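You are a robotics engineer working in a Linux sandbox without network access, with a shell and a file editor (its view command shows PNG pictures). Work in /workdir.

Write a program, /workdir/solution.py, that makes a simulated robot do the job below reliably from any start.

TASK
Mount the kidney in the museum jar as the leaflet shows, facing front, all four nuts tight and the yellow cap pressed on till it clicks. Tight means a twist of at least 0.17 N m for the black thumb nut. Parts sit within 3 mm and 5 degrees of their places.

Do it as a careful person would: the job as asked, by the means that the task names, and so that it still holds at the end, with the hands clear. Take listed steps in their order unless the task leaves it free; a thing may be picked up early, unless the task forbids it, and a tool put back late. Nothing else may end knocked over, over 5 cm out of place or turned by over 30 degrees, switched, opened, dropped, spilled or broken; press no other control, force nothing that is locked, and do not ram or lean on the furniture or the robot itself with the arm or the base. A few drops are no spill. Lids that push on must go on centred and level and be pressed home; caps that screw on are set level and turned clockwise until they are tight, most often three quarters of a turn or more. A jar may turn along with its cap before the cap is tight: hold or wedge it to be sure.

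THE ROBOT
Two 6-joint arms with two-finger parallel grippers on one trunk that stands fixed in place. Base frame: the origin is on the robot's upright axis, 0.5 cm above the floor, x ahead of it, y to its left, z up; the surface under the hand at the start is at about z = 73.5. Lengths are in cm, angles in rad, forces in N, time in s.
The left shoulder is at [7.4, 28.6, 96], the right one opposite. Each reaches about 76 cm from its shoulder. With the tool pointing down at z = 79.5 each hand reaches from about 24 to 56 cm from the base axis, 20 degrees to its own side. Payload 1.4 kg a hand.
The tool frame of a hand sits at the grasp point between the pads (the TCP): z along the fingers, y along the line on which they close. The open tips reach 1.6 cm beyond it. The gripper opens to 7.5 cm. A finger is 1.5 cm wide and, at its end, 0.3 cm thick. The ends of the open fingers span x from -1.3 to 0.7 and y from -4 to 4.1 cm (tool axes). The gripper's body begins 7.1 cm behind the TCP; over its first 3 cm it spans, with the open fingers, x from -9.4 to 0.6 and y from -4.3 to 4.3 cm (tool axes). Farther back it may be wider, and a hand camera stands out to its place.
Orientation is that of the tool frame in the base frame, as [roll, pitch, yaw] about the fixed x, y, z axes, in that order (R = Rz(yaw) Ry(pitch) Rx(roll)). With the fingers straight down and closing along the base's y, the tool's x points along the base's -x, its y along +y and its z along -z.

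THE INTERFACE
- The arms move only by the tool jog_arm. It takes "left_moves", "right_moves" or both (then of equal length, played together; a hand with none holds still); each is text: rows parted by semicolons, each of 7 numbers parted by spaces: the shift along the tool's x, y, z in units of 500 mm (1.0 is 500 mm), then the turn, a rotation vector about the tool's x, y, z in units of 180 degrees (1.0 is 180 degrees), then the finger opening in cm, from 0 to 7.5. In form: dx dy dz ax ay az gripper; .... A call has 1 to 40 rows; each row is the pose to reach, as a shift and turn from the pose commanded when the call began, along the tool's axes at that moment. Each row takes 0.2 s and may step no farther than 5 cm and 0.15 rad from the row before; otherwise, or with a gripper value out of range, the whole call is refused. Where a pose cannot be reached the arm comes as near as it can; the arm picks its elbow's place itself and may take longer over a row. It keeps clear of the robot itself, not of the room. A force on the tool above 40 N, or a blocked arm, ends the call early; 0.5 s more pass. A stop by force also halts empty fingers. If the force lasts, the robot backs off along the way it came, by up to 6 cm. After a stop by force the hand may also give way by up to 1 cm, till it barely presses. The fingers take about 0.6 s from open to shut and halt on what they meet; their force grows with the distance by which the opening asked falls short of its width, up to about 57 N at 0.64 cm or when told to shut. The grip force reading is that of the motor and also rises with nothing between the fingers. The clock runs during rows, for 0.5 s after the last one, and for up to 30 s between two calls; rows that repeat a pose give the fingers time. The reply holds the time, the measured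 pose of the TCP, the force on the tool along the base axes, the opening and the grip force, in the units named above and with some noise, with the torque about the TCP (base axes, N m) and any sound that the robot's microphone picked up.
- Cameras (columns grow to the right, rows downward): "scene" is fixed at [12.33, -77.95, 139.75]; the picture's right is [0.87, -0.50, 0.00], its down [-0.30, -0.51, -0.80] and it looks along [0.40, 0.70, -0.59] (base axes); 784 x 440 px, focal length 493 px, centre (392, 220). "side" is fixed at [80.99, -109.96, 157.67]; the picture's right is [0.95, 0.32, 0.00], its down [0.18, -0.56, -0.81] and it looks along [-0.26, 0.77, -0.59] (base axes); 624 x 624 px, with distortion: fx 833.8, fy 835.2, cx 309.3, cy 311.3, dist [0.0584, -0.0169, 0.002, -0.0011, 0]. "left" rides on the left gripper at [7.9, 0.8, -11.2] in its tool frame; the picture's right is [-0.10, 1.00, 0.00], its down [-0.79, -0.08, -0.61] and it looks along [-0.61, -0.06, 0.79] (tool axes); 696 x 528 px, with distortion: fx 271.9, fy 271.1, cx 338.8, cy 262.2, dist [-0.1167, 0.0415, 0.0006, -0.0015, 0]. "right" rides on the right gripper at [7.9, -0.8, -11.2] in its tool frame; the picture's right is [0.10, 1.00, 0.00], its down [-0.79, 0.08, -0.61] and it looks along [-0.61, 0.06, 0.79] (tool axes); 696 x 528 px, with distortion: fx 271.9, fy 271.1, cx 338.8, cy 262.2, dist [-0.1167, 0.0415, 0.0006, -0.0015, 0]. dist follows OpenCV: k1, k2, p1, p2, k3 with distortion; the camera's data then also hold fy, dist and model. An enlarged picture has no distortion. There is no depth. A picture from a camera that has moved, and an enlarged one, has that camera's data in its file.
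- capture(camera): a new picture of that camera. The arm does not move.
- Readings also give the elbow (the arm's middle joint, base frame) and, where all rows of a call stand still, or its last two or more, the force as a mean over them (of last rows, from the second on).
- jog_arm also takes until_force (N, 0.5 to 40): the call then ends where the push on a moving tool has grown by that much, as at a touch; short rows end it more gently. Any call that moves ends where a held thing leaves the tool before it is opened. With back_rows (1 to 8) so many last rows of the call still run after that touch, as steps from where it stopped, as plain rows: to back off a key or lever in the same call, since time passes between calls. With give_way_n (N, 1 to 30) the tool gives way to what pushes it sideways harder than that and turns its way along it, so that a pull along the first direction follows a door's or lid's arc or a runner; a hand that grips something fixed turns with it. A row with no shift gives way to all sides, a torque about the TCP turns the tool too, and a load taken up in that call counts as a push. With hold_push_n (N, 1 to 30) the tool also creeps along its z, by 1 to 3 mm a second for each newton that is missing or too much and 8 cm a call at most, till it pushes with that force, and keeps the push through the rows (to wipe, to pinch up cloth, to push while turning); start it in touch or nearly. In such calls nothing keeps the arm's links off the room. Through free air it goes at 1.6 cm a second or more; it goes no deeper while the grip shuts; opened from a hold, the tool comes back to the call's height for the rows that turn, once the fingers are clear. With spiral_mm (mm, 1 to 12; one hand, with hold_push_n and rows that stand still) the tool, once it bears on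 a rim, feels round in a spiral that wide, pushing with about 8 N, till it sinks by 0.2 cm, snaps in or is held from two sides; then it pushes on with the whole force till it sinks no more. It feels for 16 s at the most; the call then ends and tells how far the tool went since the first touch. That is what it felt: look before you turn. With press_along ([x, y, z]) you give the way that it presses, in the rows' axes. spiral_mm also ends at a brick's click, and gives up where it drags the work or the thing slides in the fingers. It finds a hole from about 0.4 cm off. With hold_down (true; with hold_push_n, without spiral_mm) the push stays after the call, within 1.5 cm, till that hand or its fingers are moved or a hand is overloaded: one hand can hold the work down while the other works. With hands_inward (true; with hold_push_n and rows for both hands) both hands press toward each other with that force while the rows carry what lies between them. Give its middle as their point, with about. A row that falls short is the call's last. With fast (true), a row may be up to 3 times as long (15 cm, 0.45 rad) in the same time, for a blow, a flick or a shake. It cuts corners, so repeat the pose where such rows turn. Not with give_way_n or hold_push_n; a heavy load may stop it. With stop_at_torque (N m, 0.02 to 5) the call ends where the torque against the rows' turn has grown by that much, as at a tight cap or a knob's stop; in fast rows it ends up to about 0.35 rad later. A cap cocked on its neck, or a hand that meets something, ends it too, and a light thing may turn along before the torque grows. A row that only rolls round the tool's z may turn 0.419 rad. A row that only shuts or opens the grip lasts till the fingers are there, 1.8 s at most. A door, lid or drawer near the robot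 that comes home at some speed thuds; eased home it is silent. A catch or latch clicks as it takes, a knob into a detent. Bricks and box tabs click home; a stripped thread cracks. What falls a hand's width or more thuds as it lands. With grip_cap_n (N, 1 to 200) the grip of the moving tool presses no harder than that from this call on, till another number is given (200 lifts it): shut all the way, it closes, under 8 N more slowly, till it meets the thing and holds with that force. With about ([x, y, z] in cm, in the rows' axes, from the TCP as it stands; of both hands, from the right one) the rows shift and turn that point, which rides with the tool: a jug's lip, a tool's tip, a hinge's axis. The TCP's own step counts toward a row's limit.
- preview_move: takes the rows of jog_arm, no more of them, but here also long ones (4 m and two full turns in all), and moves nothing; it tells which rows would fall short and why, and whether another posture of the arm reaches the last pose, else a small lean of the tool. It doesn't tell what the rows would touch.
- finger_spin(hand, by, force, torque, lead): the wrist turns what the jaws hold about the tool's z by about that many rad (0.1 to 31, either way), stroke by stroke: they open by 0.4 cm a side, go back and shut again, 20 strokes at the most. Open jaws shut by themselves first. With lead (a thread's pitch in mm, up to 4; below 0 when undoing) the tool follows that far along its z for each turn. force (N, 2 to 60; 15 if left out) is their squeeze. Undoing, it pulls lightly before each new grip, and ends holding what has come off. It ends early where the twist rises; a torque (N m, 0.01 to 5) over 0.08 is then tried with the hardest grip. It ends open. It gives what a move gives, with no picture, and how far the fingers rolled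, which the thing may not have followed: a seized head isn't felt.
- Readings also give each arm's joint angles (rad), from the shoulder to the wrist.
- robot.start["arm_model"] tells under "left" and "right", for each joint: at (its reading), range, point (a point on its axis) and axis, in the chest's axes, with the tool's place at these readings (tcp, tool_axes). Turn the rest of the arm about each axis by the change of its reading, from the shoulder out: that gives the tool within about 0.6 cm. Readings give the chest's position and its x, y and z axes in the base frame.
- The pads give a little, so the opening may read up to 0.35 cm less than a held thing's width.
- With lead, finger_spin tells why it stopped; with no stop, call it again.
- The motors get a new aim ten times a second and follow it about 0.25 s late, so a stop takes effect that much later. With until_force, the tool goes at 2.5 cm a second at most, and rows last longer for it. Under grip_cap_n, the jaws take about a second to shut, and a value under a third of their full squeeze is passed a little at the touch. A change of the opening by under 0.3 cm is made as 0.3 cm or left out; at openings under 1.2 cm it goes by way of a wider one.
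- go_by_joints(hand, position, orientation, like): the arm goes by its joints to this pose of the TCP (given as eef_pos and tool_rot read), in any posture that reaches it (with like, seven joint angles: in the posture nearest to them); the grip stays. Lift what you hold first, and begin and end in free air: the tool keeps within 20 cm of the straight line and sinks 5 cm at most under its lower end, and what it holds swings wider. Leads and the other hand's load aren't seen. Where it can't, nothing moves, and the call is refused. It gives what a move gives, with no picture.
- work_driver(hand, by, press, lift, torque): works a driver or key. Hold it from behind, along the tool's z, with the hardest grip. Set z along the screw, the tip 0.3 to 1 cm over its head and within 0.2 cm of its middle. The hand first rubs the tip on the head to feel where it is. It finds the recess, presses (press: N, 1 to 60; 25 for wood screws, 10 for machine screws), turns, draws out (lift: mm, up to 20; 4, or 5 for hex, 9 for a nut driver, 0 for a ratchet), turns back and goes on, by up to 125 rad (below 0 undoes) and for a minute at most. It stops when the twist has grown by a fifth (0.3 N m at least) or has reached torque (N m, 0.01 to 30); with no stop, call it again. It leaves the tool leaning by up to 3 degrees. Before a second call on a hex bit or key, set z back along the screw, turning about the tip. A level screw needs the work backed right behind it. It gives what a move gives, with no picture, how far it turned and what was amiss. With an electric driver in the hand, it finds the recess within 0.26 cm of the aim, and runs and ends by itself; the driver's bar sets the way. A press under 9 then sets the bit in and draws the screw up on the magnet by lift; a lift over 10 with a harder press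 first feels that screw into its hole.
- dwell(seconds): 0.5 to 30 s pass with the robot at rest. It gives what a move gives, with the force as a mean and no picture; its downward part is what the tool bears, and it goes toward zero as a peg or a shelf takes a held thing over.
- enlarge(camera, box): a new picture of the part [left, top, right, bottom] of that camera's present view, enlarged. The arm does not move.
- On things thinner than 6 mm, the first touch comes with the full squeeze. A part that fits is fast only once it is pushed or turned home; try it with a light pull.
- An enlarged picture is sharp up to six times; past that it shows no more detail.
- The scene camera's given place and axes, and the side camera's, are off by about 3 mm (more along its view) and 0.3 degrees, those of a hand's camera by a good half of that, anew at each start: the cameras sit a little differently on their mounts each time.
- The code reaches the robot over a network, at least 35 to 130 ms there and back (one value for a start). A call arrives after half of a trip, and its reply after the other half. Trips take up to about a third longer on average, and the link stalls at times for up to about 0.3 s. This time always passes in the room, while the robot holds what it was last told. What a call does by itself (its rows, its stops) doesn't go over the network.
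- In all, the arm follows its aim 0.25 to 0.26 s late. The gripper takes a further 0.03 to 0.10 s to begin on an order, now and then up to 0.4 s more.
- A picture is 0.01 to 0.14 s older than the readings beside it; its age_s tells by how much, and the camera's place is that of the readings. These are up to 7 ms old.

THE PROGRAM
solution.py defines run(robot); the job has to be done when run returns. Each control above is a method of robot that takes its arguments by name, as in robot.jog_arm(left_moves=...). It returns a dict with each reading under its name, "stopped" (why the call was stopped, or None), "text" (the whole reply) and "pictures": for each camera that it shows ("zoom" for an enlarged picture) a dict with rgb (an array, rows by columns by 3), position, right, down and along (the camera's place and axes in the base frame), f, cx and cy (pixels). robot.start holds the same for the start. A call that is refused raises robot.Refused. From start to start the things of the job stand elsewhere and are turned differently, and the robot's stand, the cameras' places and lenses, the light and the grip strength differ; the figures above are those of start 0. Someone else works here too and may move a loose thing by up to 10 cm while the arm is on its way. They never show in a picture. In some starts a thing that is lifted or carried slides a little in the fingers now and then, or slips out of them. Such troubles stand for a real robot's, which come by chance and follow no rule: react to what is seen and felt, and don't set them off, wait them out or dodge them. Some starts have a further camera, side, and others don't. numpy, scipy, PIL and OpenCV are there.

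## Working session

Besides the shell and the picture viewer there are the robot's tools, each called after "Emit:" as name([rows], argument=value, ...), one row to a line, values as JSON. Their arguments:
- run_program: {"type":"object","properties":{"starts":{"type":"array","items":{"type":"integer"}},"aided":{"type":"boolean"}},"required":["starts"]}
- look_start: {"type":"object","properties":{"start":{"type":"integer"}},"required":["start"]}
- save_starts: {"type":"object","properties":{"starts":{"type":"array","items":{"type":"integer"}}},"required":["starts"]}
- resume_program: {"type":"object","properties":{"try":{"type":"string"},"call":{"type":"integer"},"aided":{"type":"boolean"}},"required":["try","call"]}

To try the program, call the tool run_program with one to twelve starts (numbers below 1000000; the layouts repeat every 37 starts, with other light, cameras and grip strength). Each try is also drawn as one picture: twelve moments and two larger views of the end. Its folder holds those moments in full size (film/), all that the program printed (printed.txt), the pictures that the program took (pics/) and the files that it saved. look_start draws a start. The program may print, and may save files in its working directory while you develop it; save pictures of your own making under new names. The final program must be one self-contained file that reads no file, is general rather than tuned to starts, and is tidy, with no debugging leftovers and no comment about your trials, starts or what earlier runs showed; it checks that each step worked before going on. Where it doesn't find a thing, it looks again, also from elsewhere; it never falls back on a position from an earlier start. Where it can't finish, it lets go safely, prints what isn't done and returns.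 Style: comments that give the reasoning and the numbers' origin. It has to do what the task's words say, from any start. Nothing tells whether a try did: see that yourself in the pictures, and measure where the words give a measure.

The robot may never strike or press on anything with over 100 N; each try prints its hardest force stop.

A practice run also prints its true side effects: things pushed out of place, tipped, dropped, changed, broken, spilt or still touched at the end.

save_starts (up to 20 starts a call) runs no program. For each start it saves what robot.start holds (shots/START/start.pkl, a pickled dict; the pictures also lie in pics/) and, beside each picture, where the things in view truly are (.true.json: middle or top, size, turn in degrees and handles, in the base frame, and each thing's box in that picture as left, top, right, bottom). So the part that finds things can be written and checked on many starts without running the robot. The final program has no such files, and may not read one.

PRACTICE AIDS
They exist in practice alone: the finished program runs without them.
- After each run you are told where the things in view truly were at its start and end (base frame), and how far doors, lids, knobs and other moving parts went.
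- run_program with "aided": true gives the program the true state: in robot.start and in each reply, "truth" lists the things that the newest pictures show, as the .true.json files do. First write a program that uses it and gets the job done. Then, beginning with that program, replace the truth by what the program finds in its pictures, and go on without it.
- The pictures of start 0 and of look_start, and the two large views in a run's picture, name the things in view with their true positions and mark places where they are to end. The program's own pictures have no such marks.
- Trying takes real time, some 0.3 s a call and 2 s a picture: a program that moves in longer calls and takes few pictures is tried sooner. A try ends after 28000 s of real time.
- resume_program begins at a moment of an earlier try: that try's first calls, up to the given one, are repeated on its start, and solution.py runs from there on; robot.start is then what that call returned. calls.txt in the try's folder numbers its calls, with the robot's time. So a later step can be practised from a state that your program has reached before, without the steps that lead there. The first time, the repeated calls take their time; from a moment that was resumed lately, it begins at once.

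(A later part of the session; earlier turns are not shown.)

```bash
cd /workdir && wc p/*.py && cat p/1_base.py p/2_shapes.py
```

```text
   154    781   5446 p/1_base.py
   247   1510  11310 p/2_shapes.py
   460   3069  24510 p/3_vision.py
   188   1256  10441 p/4_arms.py
   248   1660  13770 p/5_bench.py
   215   1360  11653 p/6_hands.py
   154   1049   8526 p/7_slide.py
   366   1947  18202 p/8_job.py
   143    708   5775 p/9_dev.py
  2175  13340 109633 total
"""Mount the kidney in the museum jar, in the order of the leaflet.

HEADER
"""
import re
from dataclasses import dataclass, replace
from functools import lru_cache

import cv2
import numpy as np
from scipy.linalg import block_diag
from scipy.spatial import ConvexHull
from scipy.spatial.distance import cdist
from scipy.spatial.transform import Rotation

DEG = np.pi / 180


class Trouble(Exception):
    """A step did not work out."""


# ---------------------------------------------------------------------------
# Poses are 4 x 4 matrices. These helpers broadcast over arrays of them.
# ---------------------------------------------------------------------------

def shift(x=0.0, y=0.0, z=0.0):
    p = np.stack(np.broadcast_arrays(x, y, z), -1)
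    T = np.tile(np.eye(4), p.shape[:-1] + (1, 1))
    T[..., :3, 3] = p
    return T


def turn(axis, angle):
    i, j = {"x": (1, 2), "y": (2, 0), "z": (0, 1)}[axis]
    T = np.tile(np.eye(4), np.shape(angle) + (1, 1))
    T[..., i, i] = T[..., j, j] = np.cos(angle)
    T[..., j, i] = np.sin(angle)
    T[..., i, j] = -np.sin(angle)
    return T


inv = np.linalg.inv


def apply(T, points):
    """Points (n x 3) carried by a pose, or by each of several poses."""
    return np.asarray(points, float) @ np.swapaxes(T[..., :3, :3], -1, -2) + T[..., None, :3, 3]


def nudge(T, step):
    """T after a shift and a rotation vector, both in its own axes."""
    D = shift(*step[:3])
    D[:3, :3] = Rotation.from_rotvec(step[3:]).as_matrix()
    return T @ D


def gap(A, B):
    """The step that nudges A into B."""
    D = inv(A) @ B
    return np.r_[D[:3, 3], Rotation.from_matrix(D[:3, :3]).as_rotvec()]


def norm(v):
    return np.linalg.norm(v, axis=-1)


def unit(v):
    return np.asarray(v, float) / np.maximum(norm(v), 1e-12)[..., None]


def yaw_of(T):
    return np.arctan2(T[..., 1, 0], T[..., 0, 0])


def wrap(angle):
    return (angle + np.pi) % (2 * np.pi) - np.pi


def grid(*values):
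    """All combinations of the given values, one to a row."""
    return np.stack(np.meshgrid(*values, indexing="ij"), -1).reshape(-1, len(values)).astype(float)


# ---------------------------------------------------------------------------
# Kinematics. Lengths and limits are those of robot.start["arm_model"], with
# each joint counted from the posture in which the upper arm stands upright and
# the forearm and the hand point straight ahead.
# ---------------------------------------------------------------------------

SHOULDERS = {"left": shift(6, 30, 96), "right": shift(6, -30, 96)}
JOINTS = [("z", (0, 0, 0)), ("y", (2, 0, 0)), ("y", (0, 0, 26.4)),
          ("y", (24.5, 0, 6)), ("z", (7.4, 0, 0)), ("x", (0, 0, 0))]
WRIST_TO_TOOL = shift(16.63, 0, -4.4) @ turn("y", np.pi / 2)
LOWEST = np.array([-2.5, -1.535, -1.535, -1.535, -1.535, -2.059])
HIGHEST = np.array([2.5, 2.059, 1.483, 1.535, 1.535, 2.059])
PAD = (-0.05, 0.0, 1.0)    # the middle of a fingertip's gripping face, in tool axes
PAD_HEIGHT = 0.78          # how far the tip's lowest corner lies under it, at 25 to 55 degrees of lean


def links(q):
    """The frames of the six joints and of the tool, seen from the shoulder."""
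    T, frames = np.eye(4), []
    for i, (axis, offset) in enumerate(JOINTS):
        T = T @ shift(*offset) @ turn(axis, q[..., i])
        frames.append(T)
    return frames + [T @ WRIST_TO_TOOL]


def forward(q):
    return links(q)[-1]


def inverse(T):
    """Joint angles (elbow up) for tool poses seen from the shoulder, and the reach left over."""
    W = T @ inv(WRIST_TO_TOOL)
    swing = np.arctan2(W[..., 1, 3], W[..., 0, 3])
    W = turn("z", -swing) @ W
    pitch = np.arctan2(-W[..., 2, 0], W[..., 0, 0])
    out = W[..., 0, 3] - 2 - 7.4 * np.cos(pitch)
    up = W[..., 2, 3] + 7.4 * np.sin(pitch)
    upper, fore, span = 26.4, np.hypot(24.5, 6), np.hypot(out, up)
    bend = np.arccos(np.clip((span ** 2 - upper ** 2 - fore ** 2) / (2 * upper * fore), -1, 1))
    shoulder = np.arctan2(out, up) - np.arctan2(fore * np.sin(bend), upper + fore * np.cos(bend))
    elbow = bend - np.arctan2(24.5, 6)
    q = np.stack([swing, shoulder, elbow, pitch - shoulder - elbow,
                  np.arcsin(np.clip(W[..., 1, 0], -1, 1)), np.arctan2(-W[..., 1, 2], W[..., 1, 1])], -1)
    return q, upper + fore - span


def jacobian(q, point=(0, 0, 0)):
    """How a point of the tool shifts and turns (shoulder axes) with each joint."""
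    *frames, tool = links(q)
    axes = np.array([F[:3, "xyz".index(axis)] for F, (axis, _) in zip(frames, JOINTS)])
    levers = apply(tool, [point]) - [F[:3, 3] for F in frames]
    return np.vstack([np.cross(axes, levers).T, axes.T])


def weight_torques(q):
    """What the arm's own weight puts on each joint (N m), from rough masses of its links."""
    frames = links(q)
    p = [F[..., :3, 3] / 100 for F in frames]
    masses = [(1, 1.2, (p[1] + p[2]) / 2), (2, 0.9, (p[2] + p[3]) / 2),
              (3, 0.8, 0.3 * p[3] + 0.7 * p[4]), (5, 0.8, p[5] + 0.08 * frames[5][..., :3, 0])]
    return np.stack([sum((np.cross(at - p[j], [0, 0, -9.8 * kg]) * frames[j][..., :3, "xyz".index(axis)]).sum(-1)
                         for link, kg, at in masses if link >= j)
                     for j, (axis, _) in enumerate(JOINTS)], -1)


def leaning(heading, lean):
    """A tool with its pads at the origin, closing level, leant from straight down toward a heading."""
    return turn("z", heading) @ turn("y", np.pi - lean) @ inv(shift(*PAD))


# ---------------------------------------------------------------------------
# Shapes. Sizes in cm, measured on close-up pictures from several sides. Each
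# thing has its origin under its middle, x along its long side and z up; the
# jar's label and the kidney face -y.
# ---------------------------------------------------------------------------

# How an outline shows: the change of colour from outside to inside (zeros: any
# change), and the grey levels a pixel at which it counts as clear.
LOOKS = {"dark": ([-1 / 3] * 3, 3.0), "bright": ([1 / 3] * 3, 3.0), "red": ([1, -0.5, -0.5], 5.0),
         "blue": ([-0.8, -0.2, 1], 3.0), "yellow": ([0.5, 0.5, -1], 5.0), "wood": ([1, 0, -0.7], 3.0),
         "plain": ([0, 0, 0], 2.5), "steel": ([0, 0, 0], 5.0), "glass": ([0, 0, 0], 1.3)}

STUDS = np.array([[-6.8, 3.9], [6.8, -3.9], [6.8, 3.9], [-6.8, -3.9]])   # crosswise, as nuts are tightened
STUD_TOP = 16.73
JAR_FLOOR = 2.2
FLANGE_TOP = 14.0
FRONT_GROOVE, REAR_GROOVE = 0.355, 1.955      # y of their middles; they are 0.62 wide
SHEET_HEIGHT = 11.2
GASKET_THICKNESS, LID_THICKNESS = 0.4, 0.8
LID_TOP = FLANGE_TOP + GASKET_THICKNESS + LID_THICKNESS
NECK_TOP = 2.8
REST_HEIGHT = 1.4
NUT_HEIGHT, NUT_WIDTH = 1.4, 2.5
THREAD_START, PITCH = 0.48, 0.08              # a nut slides down its stud to this height over the lid; M5
CAP_HEIGHT = 1.6
CAP_DEPTH, CAP_SNAP = 1.28, 0.12              # how far the cap goes over the neck, and the last of that under force


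def both(half):
    return -half, half


def lathe(profile, x=0.0, y=0.0, n=32):
    """Points on upright circles, given as (radius, z)."""
    a = np.arange(n) * 2 * np.pi / n
    return np.vstack([np.c_[x + r * np.cos(a), y + r * np.sin(a), np.full(n, z)] for r, z in profile])


def rectangle(half_x, half_y, z):
    return grid(both(half_x), both(half_y), [z])[[0, 1, 3, 2]]


class Shape:
    """Edges to look for, solids that hide what lies behind them, and boxes to keep clear of."""

    def __init__(self):
        self.edges = np.zeros((0, 18))
        self.solids = []
        self.boxes = np.zeros((0, 3, 2))
        self.points = np.zeros((0, 3))

    def add(self, edges, look, weight, crease):
        """Edges are (end, end, normal, normal). Facets of a round side make no crease."""
        tint, level = LOOKS[look]
        rows = [np.r_[a, b, m, n, tint, level, weight, crease * (np.dot(m, n) < 0.6)] for a, b, m, n in edges]
        self.edges = np.vstack([self.edges, rows])

    def convex(self, points, look=None, weight=1.0, crease=0.0, solid=True, above=-np.inf):
        """A convex part. Edges no higher than `above` are left out: shadows blur them."""
        hull = ConvexHull(points)
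        planes = hull.equations
        if solid:
            self.solids.append(np.unique(planes.round(5), axis=0))
        if look:
            edges = [(*points[np.delete(hull.simplices[i], k)], planes[i, :3], planes[j, :3])
                     for i, neighbours in enumerate(hull.neighbors) for k, j in enumerate(neighbours)
                     if j > i and planes[i, :3] @ planes[j, :3] < 0.99999]
            self.add([e for e in edges if max(e[0][2], e[1][2]) > above + 1e-3], look, weight, crease)

    def opening(self, rim, look, weight=1.0, crease=1.0):
        """The rim of a hole in a top face."""
        edges = []
        for a, b in zip(rim, np.roll(rim, -1, 0)):
            wall = unit(np.cross(b - a, [0, 0, 1]))
            edges.append((a, b, [0, 0, 1], wall * np.sign(wall @ (rim.mean(0) - a))))
        self.add(edges, look, weight, crease)

    def distance(self, points):
        """From each point to the nearest solid, or a little less."""
        return np.min([(points @ planes[:, :3].T + planes[:, 3]).max(-1) for planes in self.solids], 0)

    def box(self, x, y, z):
        """Room that the thing takes up. Returns the corners; points every 1.5 cm mark the box's edges."""
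        self.boxes = np.vstack([self.boxes, [np.sort([x, y, z])]])
        points = grid(*[np.linspace(a, b, int(abs(b - a) / 1.5) + 2) for a, b in (x, y, z)])
        on_faces = sum(np.isin(points[:, i], ends) for i, ends in enumerate((x, y, z)))
        self.points = np.vstack([self.points, points[on_faces >= 2]])
        return grid(x, y, z)


def jar_shape():
    s = Shape()
    s.box(both(9), both(6.5), (0, 1.52))
    s.box(both(5.8), both(3.4), (1.52, FLANGE_TOP))
    s.convex(np.vstack([grid(both(9), both(6.38), (0.12, 1.4)), grid(both(8.88), both(6.5), (0.12, 1.4)),
                        grid(both(8.88), both(6.38), (0, 1.52))]), "dark", above=0.12)
    s.convex(s.box(both(8.2), both(5.3), (13.2, FLANGE_TOP)), "glass", 0.7, 0.5, solid=False)
    for x in (-5.2, -4.6), (4.6, 5.2):
        for a, b in (-0.46, 0.04), (0.67, 1.64), (2.27, 2.8):
            s.convex(np.vstack([grid(x, (a, b), (JAR_FLOOR, 13.1)), grid(x, (a + 0.2, b - 0.2), [13.71])]),
                     "plain", 0.6, 0.5)
    for x, y in STUDS:
        s.box((x - 0.25, x + 0.25), (y - 0.25, y + 0.25), (FLANGE_TOP, STUD_TOP))
        s.convex(lathe([(0.25, FLANGE_TOP), (0.25, STUD_TOP - 0.17), (0.14, STUD_TOP)], x, y, 16), "steel", 1.5)
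    return s


def holder_shape():
    s = Shape()
    s.convex(s.box(both(7), both(6), (0, 0.78)), "wood", crease=0.5, above=0)
    for x in (-6.38, -3.62), (3.62, 6.38):
        for y in (-4.0, -2.73), (-2.06, -0.83), (2.0, 3.28), (3.94, 5.18):
            s.convex(s.box(x, y, (0.78, 3.38)), "steel", 0.5, 1.0, above=0.78)
    return s


def plate_shape():
    s = Shape()
    s.convex(s.box(both(5.1), both(0.22), (0, SHEET_HEIGHT)), "blue", crease=0.3)
    return s


def mount_shape():
    s = Shape()
    s.convex(s.box(both(5.1), both(0.23), (0, SHEET_HEIGHT)), "glass", crease=0.6, solid=False)
    for x, depth, z in [((-2.9, 1.2), 0.95, (3.2, 8.2)), ((-2.6, 1.2), 1.35, (2.4, 9)), ((-2.2, 0.8), 2.05, (1.5, 9.7)),
                        ((-1.6, 0.8), 1.4, (1, 10.15)), ((1, 3.05), 1.05, (1, 5)), ((1, 3.6), 1.2, (5, 7.3))]:
        s.box(x, (-depth, -0.23), z)        # the kidney, then its ureter and its vessels
    # The kidney is a low dome on this outline (x, z). It is known less well than the glass.
    outline = np.array([(-3, 5.6), (-2.92, 7.4), (-2.5, 9), (-1.5, 10), (-0.45, 10.22), (0.5, 10), (1.05, 9.2),
                        (1, 2), (0.55, 1.25), (-0.4, 0.98), (-1.5, 1.2), (-2.45, 2.2), (-2.92, 3.8)])
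    middle = np.array([-1, 5.6])
    s.convex(np.vstack([np.insert(middle + (outline - middle) * scale, 1, y, axis=1) for y, scale in
                        ((-0.23, 1), (-0.9, (0.97, 0.98)), (-1.6, (0.7, 0.9)), (-2.05, (0.25, 0.7)))]), "red", 0.3)
    return s


def gasket_shape():
    s = Shape()
    z = (0, GASKET_THICKNESS)
    s.convex(s.box(both(8.2), both(5.3), z), "red", crease=0.3, solid=False)
    s.opening(rectangle(5.19, 2.8, GASKET_THICKNESS), "red", crease=0.3)
    for side in -1, 1:
        s.convex(grid(both(8.2), (2.8 * side, 5.3 * side), z))
        s.convex(grid((5.19 * side, 8.2 * side), both(5.3), z))
    for x, y in STUDS:
        s.opening(lathe([(0.3, GASKET_THICKNESS)], x, y), "red", 2.0)
    return s


def rest_shape():
    s = Shape()
    s.box(both(3.6), both(1.2), (0, 0.8))
    for x in (-5, -3.6), (3.6, 5):
        s.convex(s.box(x, both(6.2), (0, REST_HEIGHT)))
    return s


def lid_shape():
    s = Shape()
    s.convex(s.box(both(8.2), both(5.3), (0, LID_THICKNESS)), "glass", crease=0.7, solid=False)
    s.box(both(1), both(1), (LID_THICKNESS, NECK_TOP))
    s.convex(lathe([(1.0, LID_THICKNESS), (1.0, NECK_TOP)]), "steel", 2.0, 1.0)
    s.opening(lathe([(0.58, NECK_TOP)]), "steel", 2.0)
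    for x, y in STUDS:
        s.opening(lathe([(0.32, LID_THICKNESS)], x, y), "glass")
    return s


def nut_shape():
    s = Shape()
    s.box(both(1.1), both(1.1), (0, NUT_HEIGHT))
    s.convex(lathe([(0.75, 0), (0.75, 0.45)]), "dark", 0.7)
    s.convex(lathe([(1.17, 0.42), (1.28, 0.52), (1.28, 1.2), (1.17, 1.3)]), "dark", 0.5)
    s.convex(lathe([(1.17, 1.3), (1.17, NUT_HEIGHT)]), "plain", 1.0, 1.0, above=1.3)      # its top shines grey
    s.opening(lathe([(0.275, NUT_HEIGHT)]), "bright", 2.0)
    return s


def cap_shape():
    s = Shape()
    s.box(both(1.2), both(1.2), (0, CAP_HEIGHT))
    s.convex(lathe([(1.35, 0), (1.35, 1.5), (1.25, CAP_HEIGHT)]), "yellow")
    return s


# A finger from its tip to its root: tool z, the x of its two edges, and its thickness.
FINGER = np.array([(1.6, -0.55, 0.45, 0.22), (0, -1.75, 0.65, 0.48), (-1, -2.45, 0.67, 0.65), (-3, -3.9, 0.75, 1.33),
                   (-4.4, -5.3, 0.85, 1.85), (-5.7, -9.3, 1.0, 2.4), (-9, -9.4, 1.0, 2.4)])


def finger_outline(opening):
    """The fingertips as the hand's own camera sees them: the mean over many mountings of the camera."""
    s = Shape()
    path = np.array([(-2.39, 0, -0.94), (-1.74, 0, 0.08), (-0.49, 0, 1.44), (0.47, 0.02, 1.47), (0.61, 0.23, 1.45),
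                     (0.64, 0.46, 0.03), (0.66, 0.69, -1.34), (0.72, 1.31, -3.01)]) + [-0.04, opening / 2, -0.02]
    for side in -1, 1:
        for a, b in zip(path * [1, side, 1], path[1:] * [1, side, 1]):
            to_eye = unit([7.9, 0, -11.2] - a)
            out = 0.1 * side * unit(np.cross(to_eye, b - a))
            s.add([(a, b, out + to_eye, out - to_eye)], "dark", 1, 0)
    return s


@lru_cache
def hand_shape(opening):
    """What of a hand hides things, with 1 mm to spare."""
    s = Shape()
    for side in -1, 1:
        for part in FINGER[:3], FINGER[2:5], FINGER[4:]:
            s.convex(np.vstack([grid((a - 0.1, b + 0.1), side * (opening / 2 + np.array([-0.1, t + 0.1])), [z + 0.1])
                                for z, a, b, t in part]))
    s.convex(grid((-9.4, 0.8), both(4.6), (-6.3, -10.1)))
    s.convex(grid((-8, -1.2), both(3.3), (-10, -24)))
    s.convex(grid((-1.2, 7), both(1.2), (-11.8, -13)))
    s.convex(grid((6.9, 10.1), both(2), (-10.7, -13.9)))
    return s


@lru_cache
def hand_balls(opening):
    """A hand as balls (x, y, z, radius): points on the fingers, then body, motor and camera."""
    balls = []
    for z in 1.6, 1.0, 0.4, -0.3, -1, -1.8, -2.6, -3.5, -4.4, -5.1, -5.7, -7.3, -9:
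        a, b, thickness = (np.interp(-z, -FINGER[:, 0], FINGER[:, i]) for i in (1, 2, 3))
        y = opening / 2 + np.array([0, thickness])
        balls.append(grid(np.linspace(a, b, min(int(b - a) + 2, 6)), np.r_[y, -y], [z], [0]))
    return np.vstack(balls + [grid((-7.8, -4.4, -1), (-2.7, 0, 2.7), [-8.6], [1.8]),
                              grid((-8.8, -6, -2.8, 0), both(3.7), [-7.7], [0.8]),
                              grid([-4.4], [0], (-11.5, -15), [3.4]),
                              [(1.5, 0, -12, 1), (4.5, 0, -12, 1), (8.3, 0, -12, 2)]])


# The wrist in the frame of the fourth joint and the forearm in that of the third, as balls.
WRIST_BALLS = np.array([(0, 0, 0, 4.2), (3.7, 0, 1.5, 4), (7.4, 0, 0, 3.5), (7.4, 0, 3, 4), (7.4, 0, 6.5, 4)])
FOREARM_BALLS = np.array([(0, 0, 0, 5.5)] + [(x, 0, 6, 4) for x in (4, 8, 12, 16, 20)])


def arm_shape(q):
    """What of an arm hides things, seen from its shoulder: upper arm, forearm and wrist."""
    s, frames = Shape(), links(q)
    s.convex(apply(frames[1], grid(both(4.5), both(4.5), (-4, 31))))
    s.convex(apply(frames[2], grid((-2, 27), both(4), (0, 10))))
    s.convex(apply(frames[3], grid((-3.5, 11), both(4), (-3.5, 10))))
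    return s
```

```bash
cd /workdir && cat p/4_arms.py
```

```text
# ---------------------------------------------------------------------------
# Cameras and arms.
# ---------------------------------------------------------------------------

class Camera(Frame):
    def __init__(self, robot, belief, name, parent, parent_as_read, spread):
        self.robot, self.name, self.lens = robot, name, robot.start["pictures"][name]
        T = shift(*self.lens["position"])
        T[:3, :3] = Rotation.from_matrix(np.array([self.lens[k] for k in ("right", "down", "along")]).T).as_matrix()
        super().__init__(belief, inv(parent_as_read) @ T, parent, spread)
        self.size = np.array(self.lens["rgb"].shape[1::-1])

    def pixels(self, seen):
        """Where points given in the camera's axes fall in its plain, distorted picture."""
        flat = (seen[..., :2] / np.maximum(seen[..., 2:], 0.1)).clip(-3, 3)
        k1, k2 = self.lens.get("dist", (0, 0))[:2]
        r2 = (flat ** 2).sum(-1, keepdims=True)
        return flat * (1 + k1 * r2 + k2 * r2 ** 2) * self.lens["f"] + [self.lens["cx"], self.lens["cy"]]

    def sees(self, points):
        pixels = self.pixels(apply(inv(self.pose), points))
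        return (pixels > 3).all(1) & (pixels < self.size - 3).all(1) & ~self.belief.hidden(self.pose[:3, 3], points)

    def look(self, points=None, margin=1.0):
        """A picture, enlarged as far as it still holds these points with a margin in cm."""
        box = np.r_[0, 0, self.size]
        if points is not None:
            seen = apply(inv(self.pose), points)
            pixels = self.pixels(np.vstack([seen + [m, m, 0] for m in both(margin)])).clip(0, self.size)
            low, high = pixels.min(0), pixels.max(0)
            size = self.size * np.clip(((high - low) / self.size).max(), 1 / 6, 1)
            corner = np.clip((low + high - size) / 2, 0, self.size - size)
            box = np.r_[corner, corner + size]
        reply = self.robot.enlarge(camera=self.name, box=box.round().astype(int).tolist())
        return View(reply["pictures"]["zoom"], self)


class Arm:
    """One arm. Motion is planned in joint readings and sent as rows of tool poses."""

    FRICTION = np.array([2.8, 5.7, 2.2, 3.8, 3.7, 3.3]) * 1e-3      # how far a joint stops short, measured (rad)
    STIFFNESS = np.array([80, 80, 80, 10, 10, 10]) * 100.0          # measured, N cm per rad
    TREMOR = 0.06                                                   # how far a move ends off by chance, measured (cm)
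    MOST_TRIM = np.array([0, 0.05, 0.05, 0.08, 0.08, 0.05])         # what about 5 N at the fingers take (rad)

    def __init__(self, robot, belief, side, on_reply):
        self.robot, self.side, self.on_reply = robot, side, on_reply
        self.outward = 1 if side == "left" else -1
        self.shoulder = Frame(belief, SHOULDERS[side], None, [0.6, 0.6, 0.6, 0.015, 0.02, 0.015])
        self.tool = Tool(belief, self.shoulder)
        self.take(robot.start)
        self.camera = Camera(robot, belief, side, self.tool, SHOULDERS[side] @ forward(self.q),
                             [0.17, 0.17, 0.25, 0.004, 0.004, 0.004])
        self.opening = 7.5
        self.told = self.q              # the posture last commanded
        self.trim = np.zeros(6)         # what has to be added to a command to make up for a load
        self.held = None

    def take(self, reply):
        """Take in new readings. The TCP reads finer than the joints do, so it refines them."""
        r, mirror = reply[self.side + "_joint angles"], -self.outward
        q = np.array([mirror * r[0], r[1], r[3] - np.pi / 2, r[4], mirror * (np.pi / 2 - r[5]), mirror * r[6]])
        J = jacobian(q)[:3]
        miss = reply[self.side + "_eef_pos"] - (SHOULDERS[self.side] @ forward(q))[:3, 3]
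        self.tool.read(q + J.T @ np.linalg.solve(J @ J.T + np.eye(3) * (0.008 / 0.0006) ** 2, miss))
        self.shoulder.shape = arm_shape(self.q)
        self.force, self.torque = (np.array(reply[self.side + key]) for key in ("_force", "_ft_torque"))
        self.width = max(float(reply[self.side + "_width"]), 0)
        self.tool.shape = hand_shape(round(self.width, 1))

    def find_fingers(self):
        """Learn how the camera sits on the hand from where it shows the fingertips."""
        hand, self.tool.shape, self.tool.placed = self.tool.shape, finger_outline(self.width), False
        view = self.camera.look(apply(self.pose, self.tool.shape.edges[:, :3]))
        self.tool.belief.observe([view], [self.tool])
        self.tool.shape, self.tool.placed = hand, True

    @property
    def q(self):
        return self.tool.readings

    @property
    def pose(self):
        return self.tool.pose

    def pose_at(self, q):
        return self.shoulder.pose @ forward(q + self.tool.error(q))

    def solve(self, T):
        """The readings at which the true tool is at T, and the ease of that posture:
        the cm of reach or the tenths of a rad to a joint's limit, whichever is less."""
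        true, reach = inverse(inv(self.shoulder.pose) @ T)
        q = true - self.tool.error(true)
        q = true - self.tool.error(q)
        reach = np.minimum(reach, inverse(forward(q))[1])
        limits = np.minimum(np.minimum(q, true) - LOWEST, HIGHEST - np.maximum(q, true)).min(-1)
        return q, np.minimum(10 * limits, reach)

    def balls(self, q, opening=None, load=True):
        """The arm at these postures as balls: their middles and their radii."""
        frames = [self.shoulder.pose @ F for F in links(q + self.tool.error(q))]
        hand = hand_balls(round(self.width if opening is None else opening, 1))
        if self.held and load:
            hand = np.vstack([hand, np.pad(apply(self.held.value, self.held.shape.points), ((0, 0), (0, 1)))])
        parts = [(frames[6], hand), (frames[3], WRIST_BALLS), (frames[2], FOREARM_BALLS)]
        return np.concatenate([apply(F, b[:, :3]) for F, b in parts], -2), np.concatenate([b[:, 3] for _, b in parts])

    def play(self, postures, openings=None, **options):
        """Send postures as rows, in as many calls as it takes. Returns the last reply."""
        postures = np.array(postures)
        openings = np.full(len(postures), self.opening) if openings is None else openings
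        done = 0
        while done < len(postures):
            steps = np.array([gap(forward(self.told), T) for T in forward(postures[done:done + 40])])
            # A rotation vector wraps round at half a turn.
            steps = steps[np.maximum.accumulate(norm(steps[:, 3:])) < 2.8]
            rows = np.c_[steps[:, :3] / 50, steps[:, 3:] / np.pi, openings[done:done + len(steps)]]
            options[self.side + "_moves"] = "; ".join(" ".join(f"{v:.6f}" for v in row) for row in rows)
            reply = self.robot.jog_arm(**options)
            done += len(steps)
            self.told, self.opening = postures[done - 1], openings[done - 1]
            self.on_reply(reply)
            if reply["stopped"]:
                self.told = self.q + self.trim
                raise Trouble(f"the {self.side} arm was stopped: {reply['stopped']}")
        return reply

    def follow(self, corners, pace=4.0):
        """Go through postures, at most `pace` cm a row, starting and ending gently."""
        corners = np.vstack([self.told, np.atleast_2d(corners) + self.trim])
        fine = np.vstack([np.linspace(a, b, 12) for a, b in zip(corners, corners[1:])])
        T = forward(fine)
        turned = Rotation.from_matrix(np.swapaxes(T[:-1, :3, :3], 1, 2) @ T[1:, :3, :3]).magnitude()
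        cost = np.max([norm(np.diff(T[:, :3, 3], axis=0)), 33 * turned, 25 * np.abs(np.diff(fine, axis=0)).max(1)], 0)
        along = np.r_[0, np.cumsum(cost)]
        n = int(along[-1] / pace + 2.5)
        strides = np.minimum(np.minimum(np.arange(n), np.arange(n)[::-1]) * 0.4 + 0.4, 1)
        at = np.cumsum(strides) / strides.sum() * along[-1]
        self.play(np.array([np.interp(at, along, joint) for joint in fine.T]).T, fast=pace > 4.8)

    def line(self, T, start=None):
        """Poses about 1 cm apart on the straight way to T."""
        start = self.pose if start is None else start
        step = gap(start, T)
        n = int(max(norm(step[:3]), 20 * norm(step[3:]))) + 1
        return np.array([nudge(start, step * (i + 1) / n) for i in range(n)])

    def glide(self, T, pace=1.5):
        """Straight to T."""
        q, ease = self.solve(self.line(T))
        if ease.min() < 0.02:
            raise Trouble(f"the {self.side} arm can't reach there")
        onward = np.tanh((q - np.vstack([self.q, q[:-1]])) / 0.001)
        self.follow(q + self.FRICTION * onward, pace)

    def kick(self, T, force=(0, 0, 0)):
        """A fine step to T, with the pads bearing on what they touch with a force (N). Friction holds
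        each joint back, so it is told to go a little too far, then eased. Returns what they fell short by."""
        q, ease = self.solve(T)
        if ease < 0.02:
            raise Trouble(f"the {self.side} arm can't reach there")
        way = np.tanh(((q - self.q) / 0.0011) ** 3)
        self.play([q + self.trim + self.wind_up(q, force) + extra * self.FRICTION * way for extra in (1.6, 0.5)])
        return q - self.q

    def wind_up(self, q, force):
        """The joints act as springs: how far each has to be told beyond its place for a force at the pads."""
        return jacobian(q, PAD)[:3].T @ force / self.STIFFNESS

    def settle(self, T, points=(PAD,), within=0.06, tries=8):
        """In free air, bring points of the tool close to where they are at T. Their height matters less."""
        step = gap(self.pose, T)
        if norm(step[:3]) > 0.7 or norm(step[3:]) > 0.04:
            self.glide(T)
        for _ in range(tries):
            miss = (apply(T, points) - apply(self.pose, points)) * [1, 1, 0.5]
            if norm(miss).max() < within and norm(gap(self.pose, T)[3:]) < within / 5:
                break
            # What a joint falls short by, beyond friction and tremor, tells how far the load pulls it.
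            lag = self.kick(T)
            chance = self.FRICTION + self.TREMOR * norm(inv(jacobian(self.q))[:, :3])
            self.trim = (self.trim + 0.8 * lag - 0.6 * lag.clip(-chance, chance)).clip(-self.MOST_TRIM, self.MOST_TRIM)

    def fingers(self, opening, force=None):
        """Set the opening; with a force, shut on something no harder than that."""
        self.play([self.told] * 2, [opening] * 2, **({"grip_cap_n": force} if force else {}))
```

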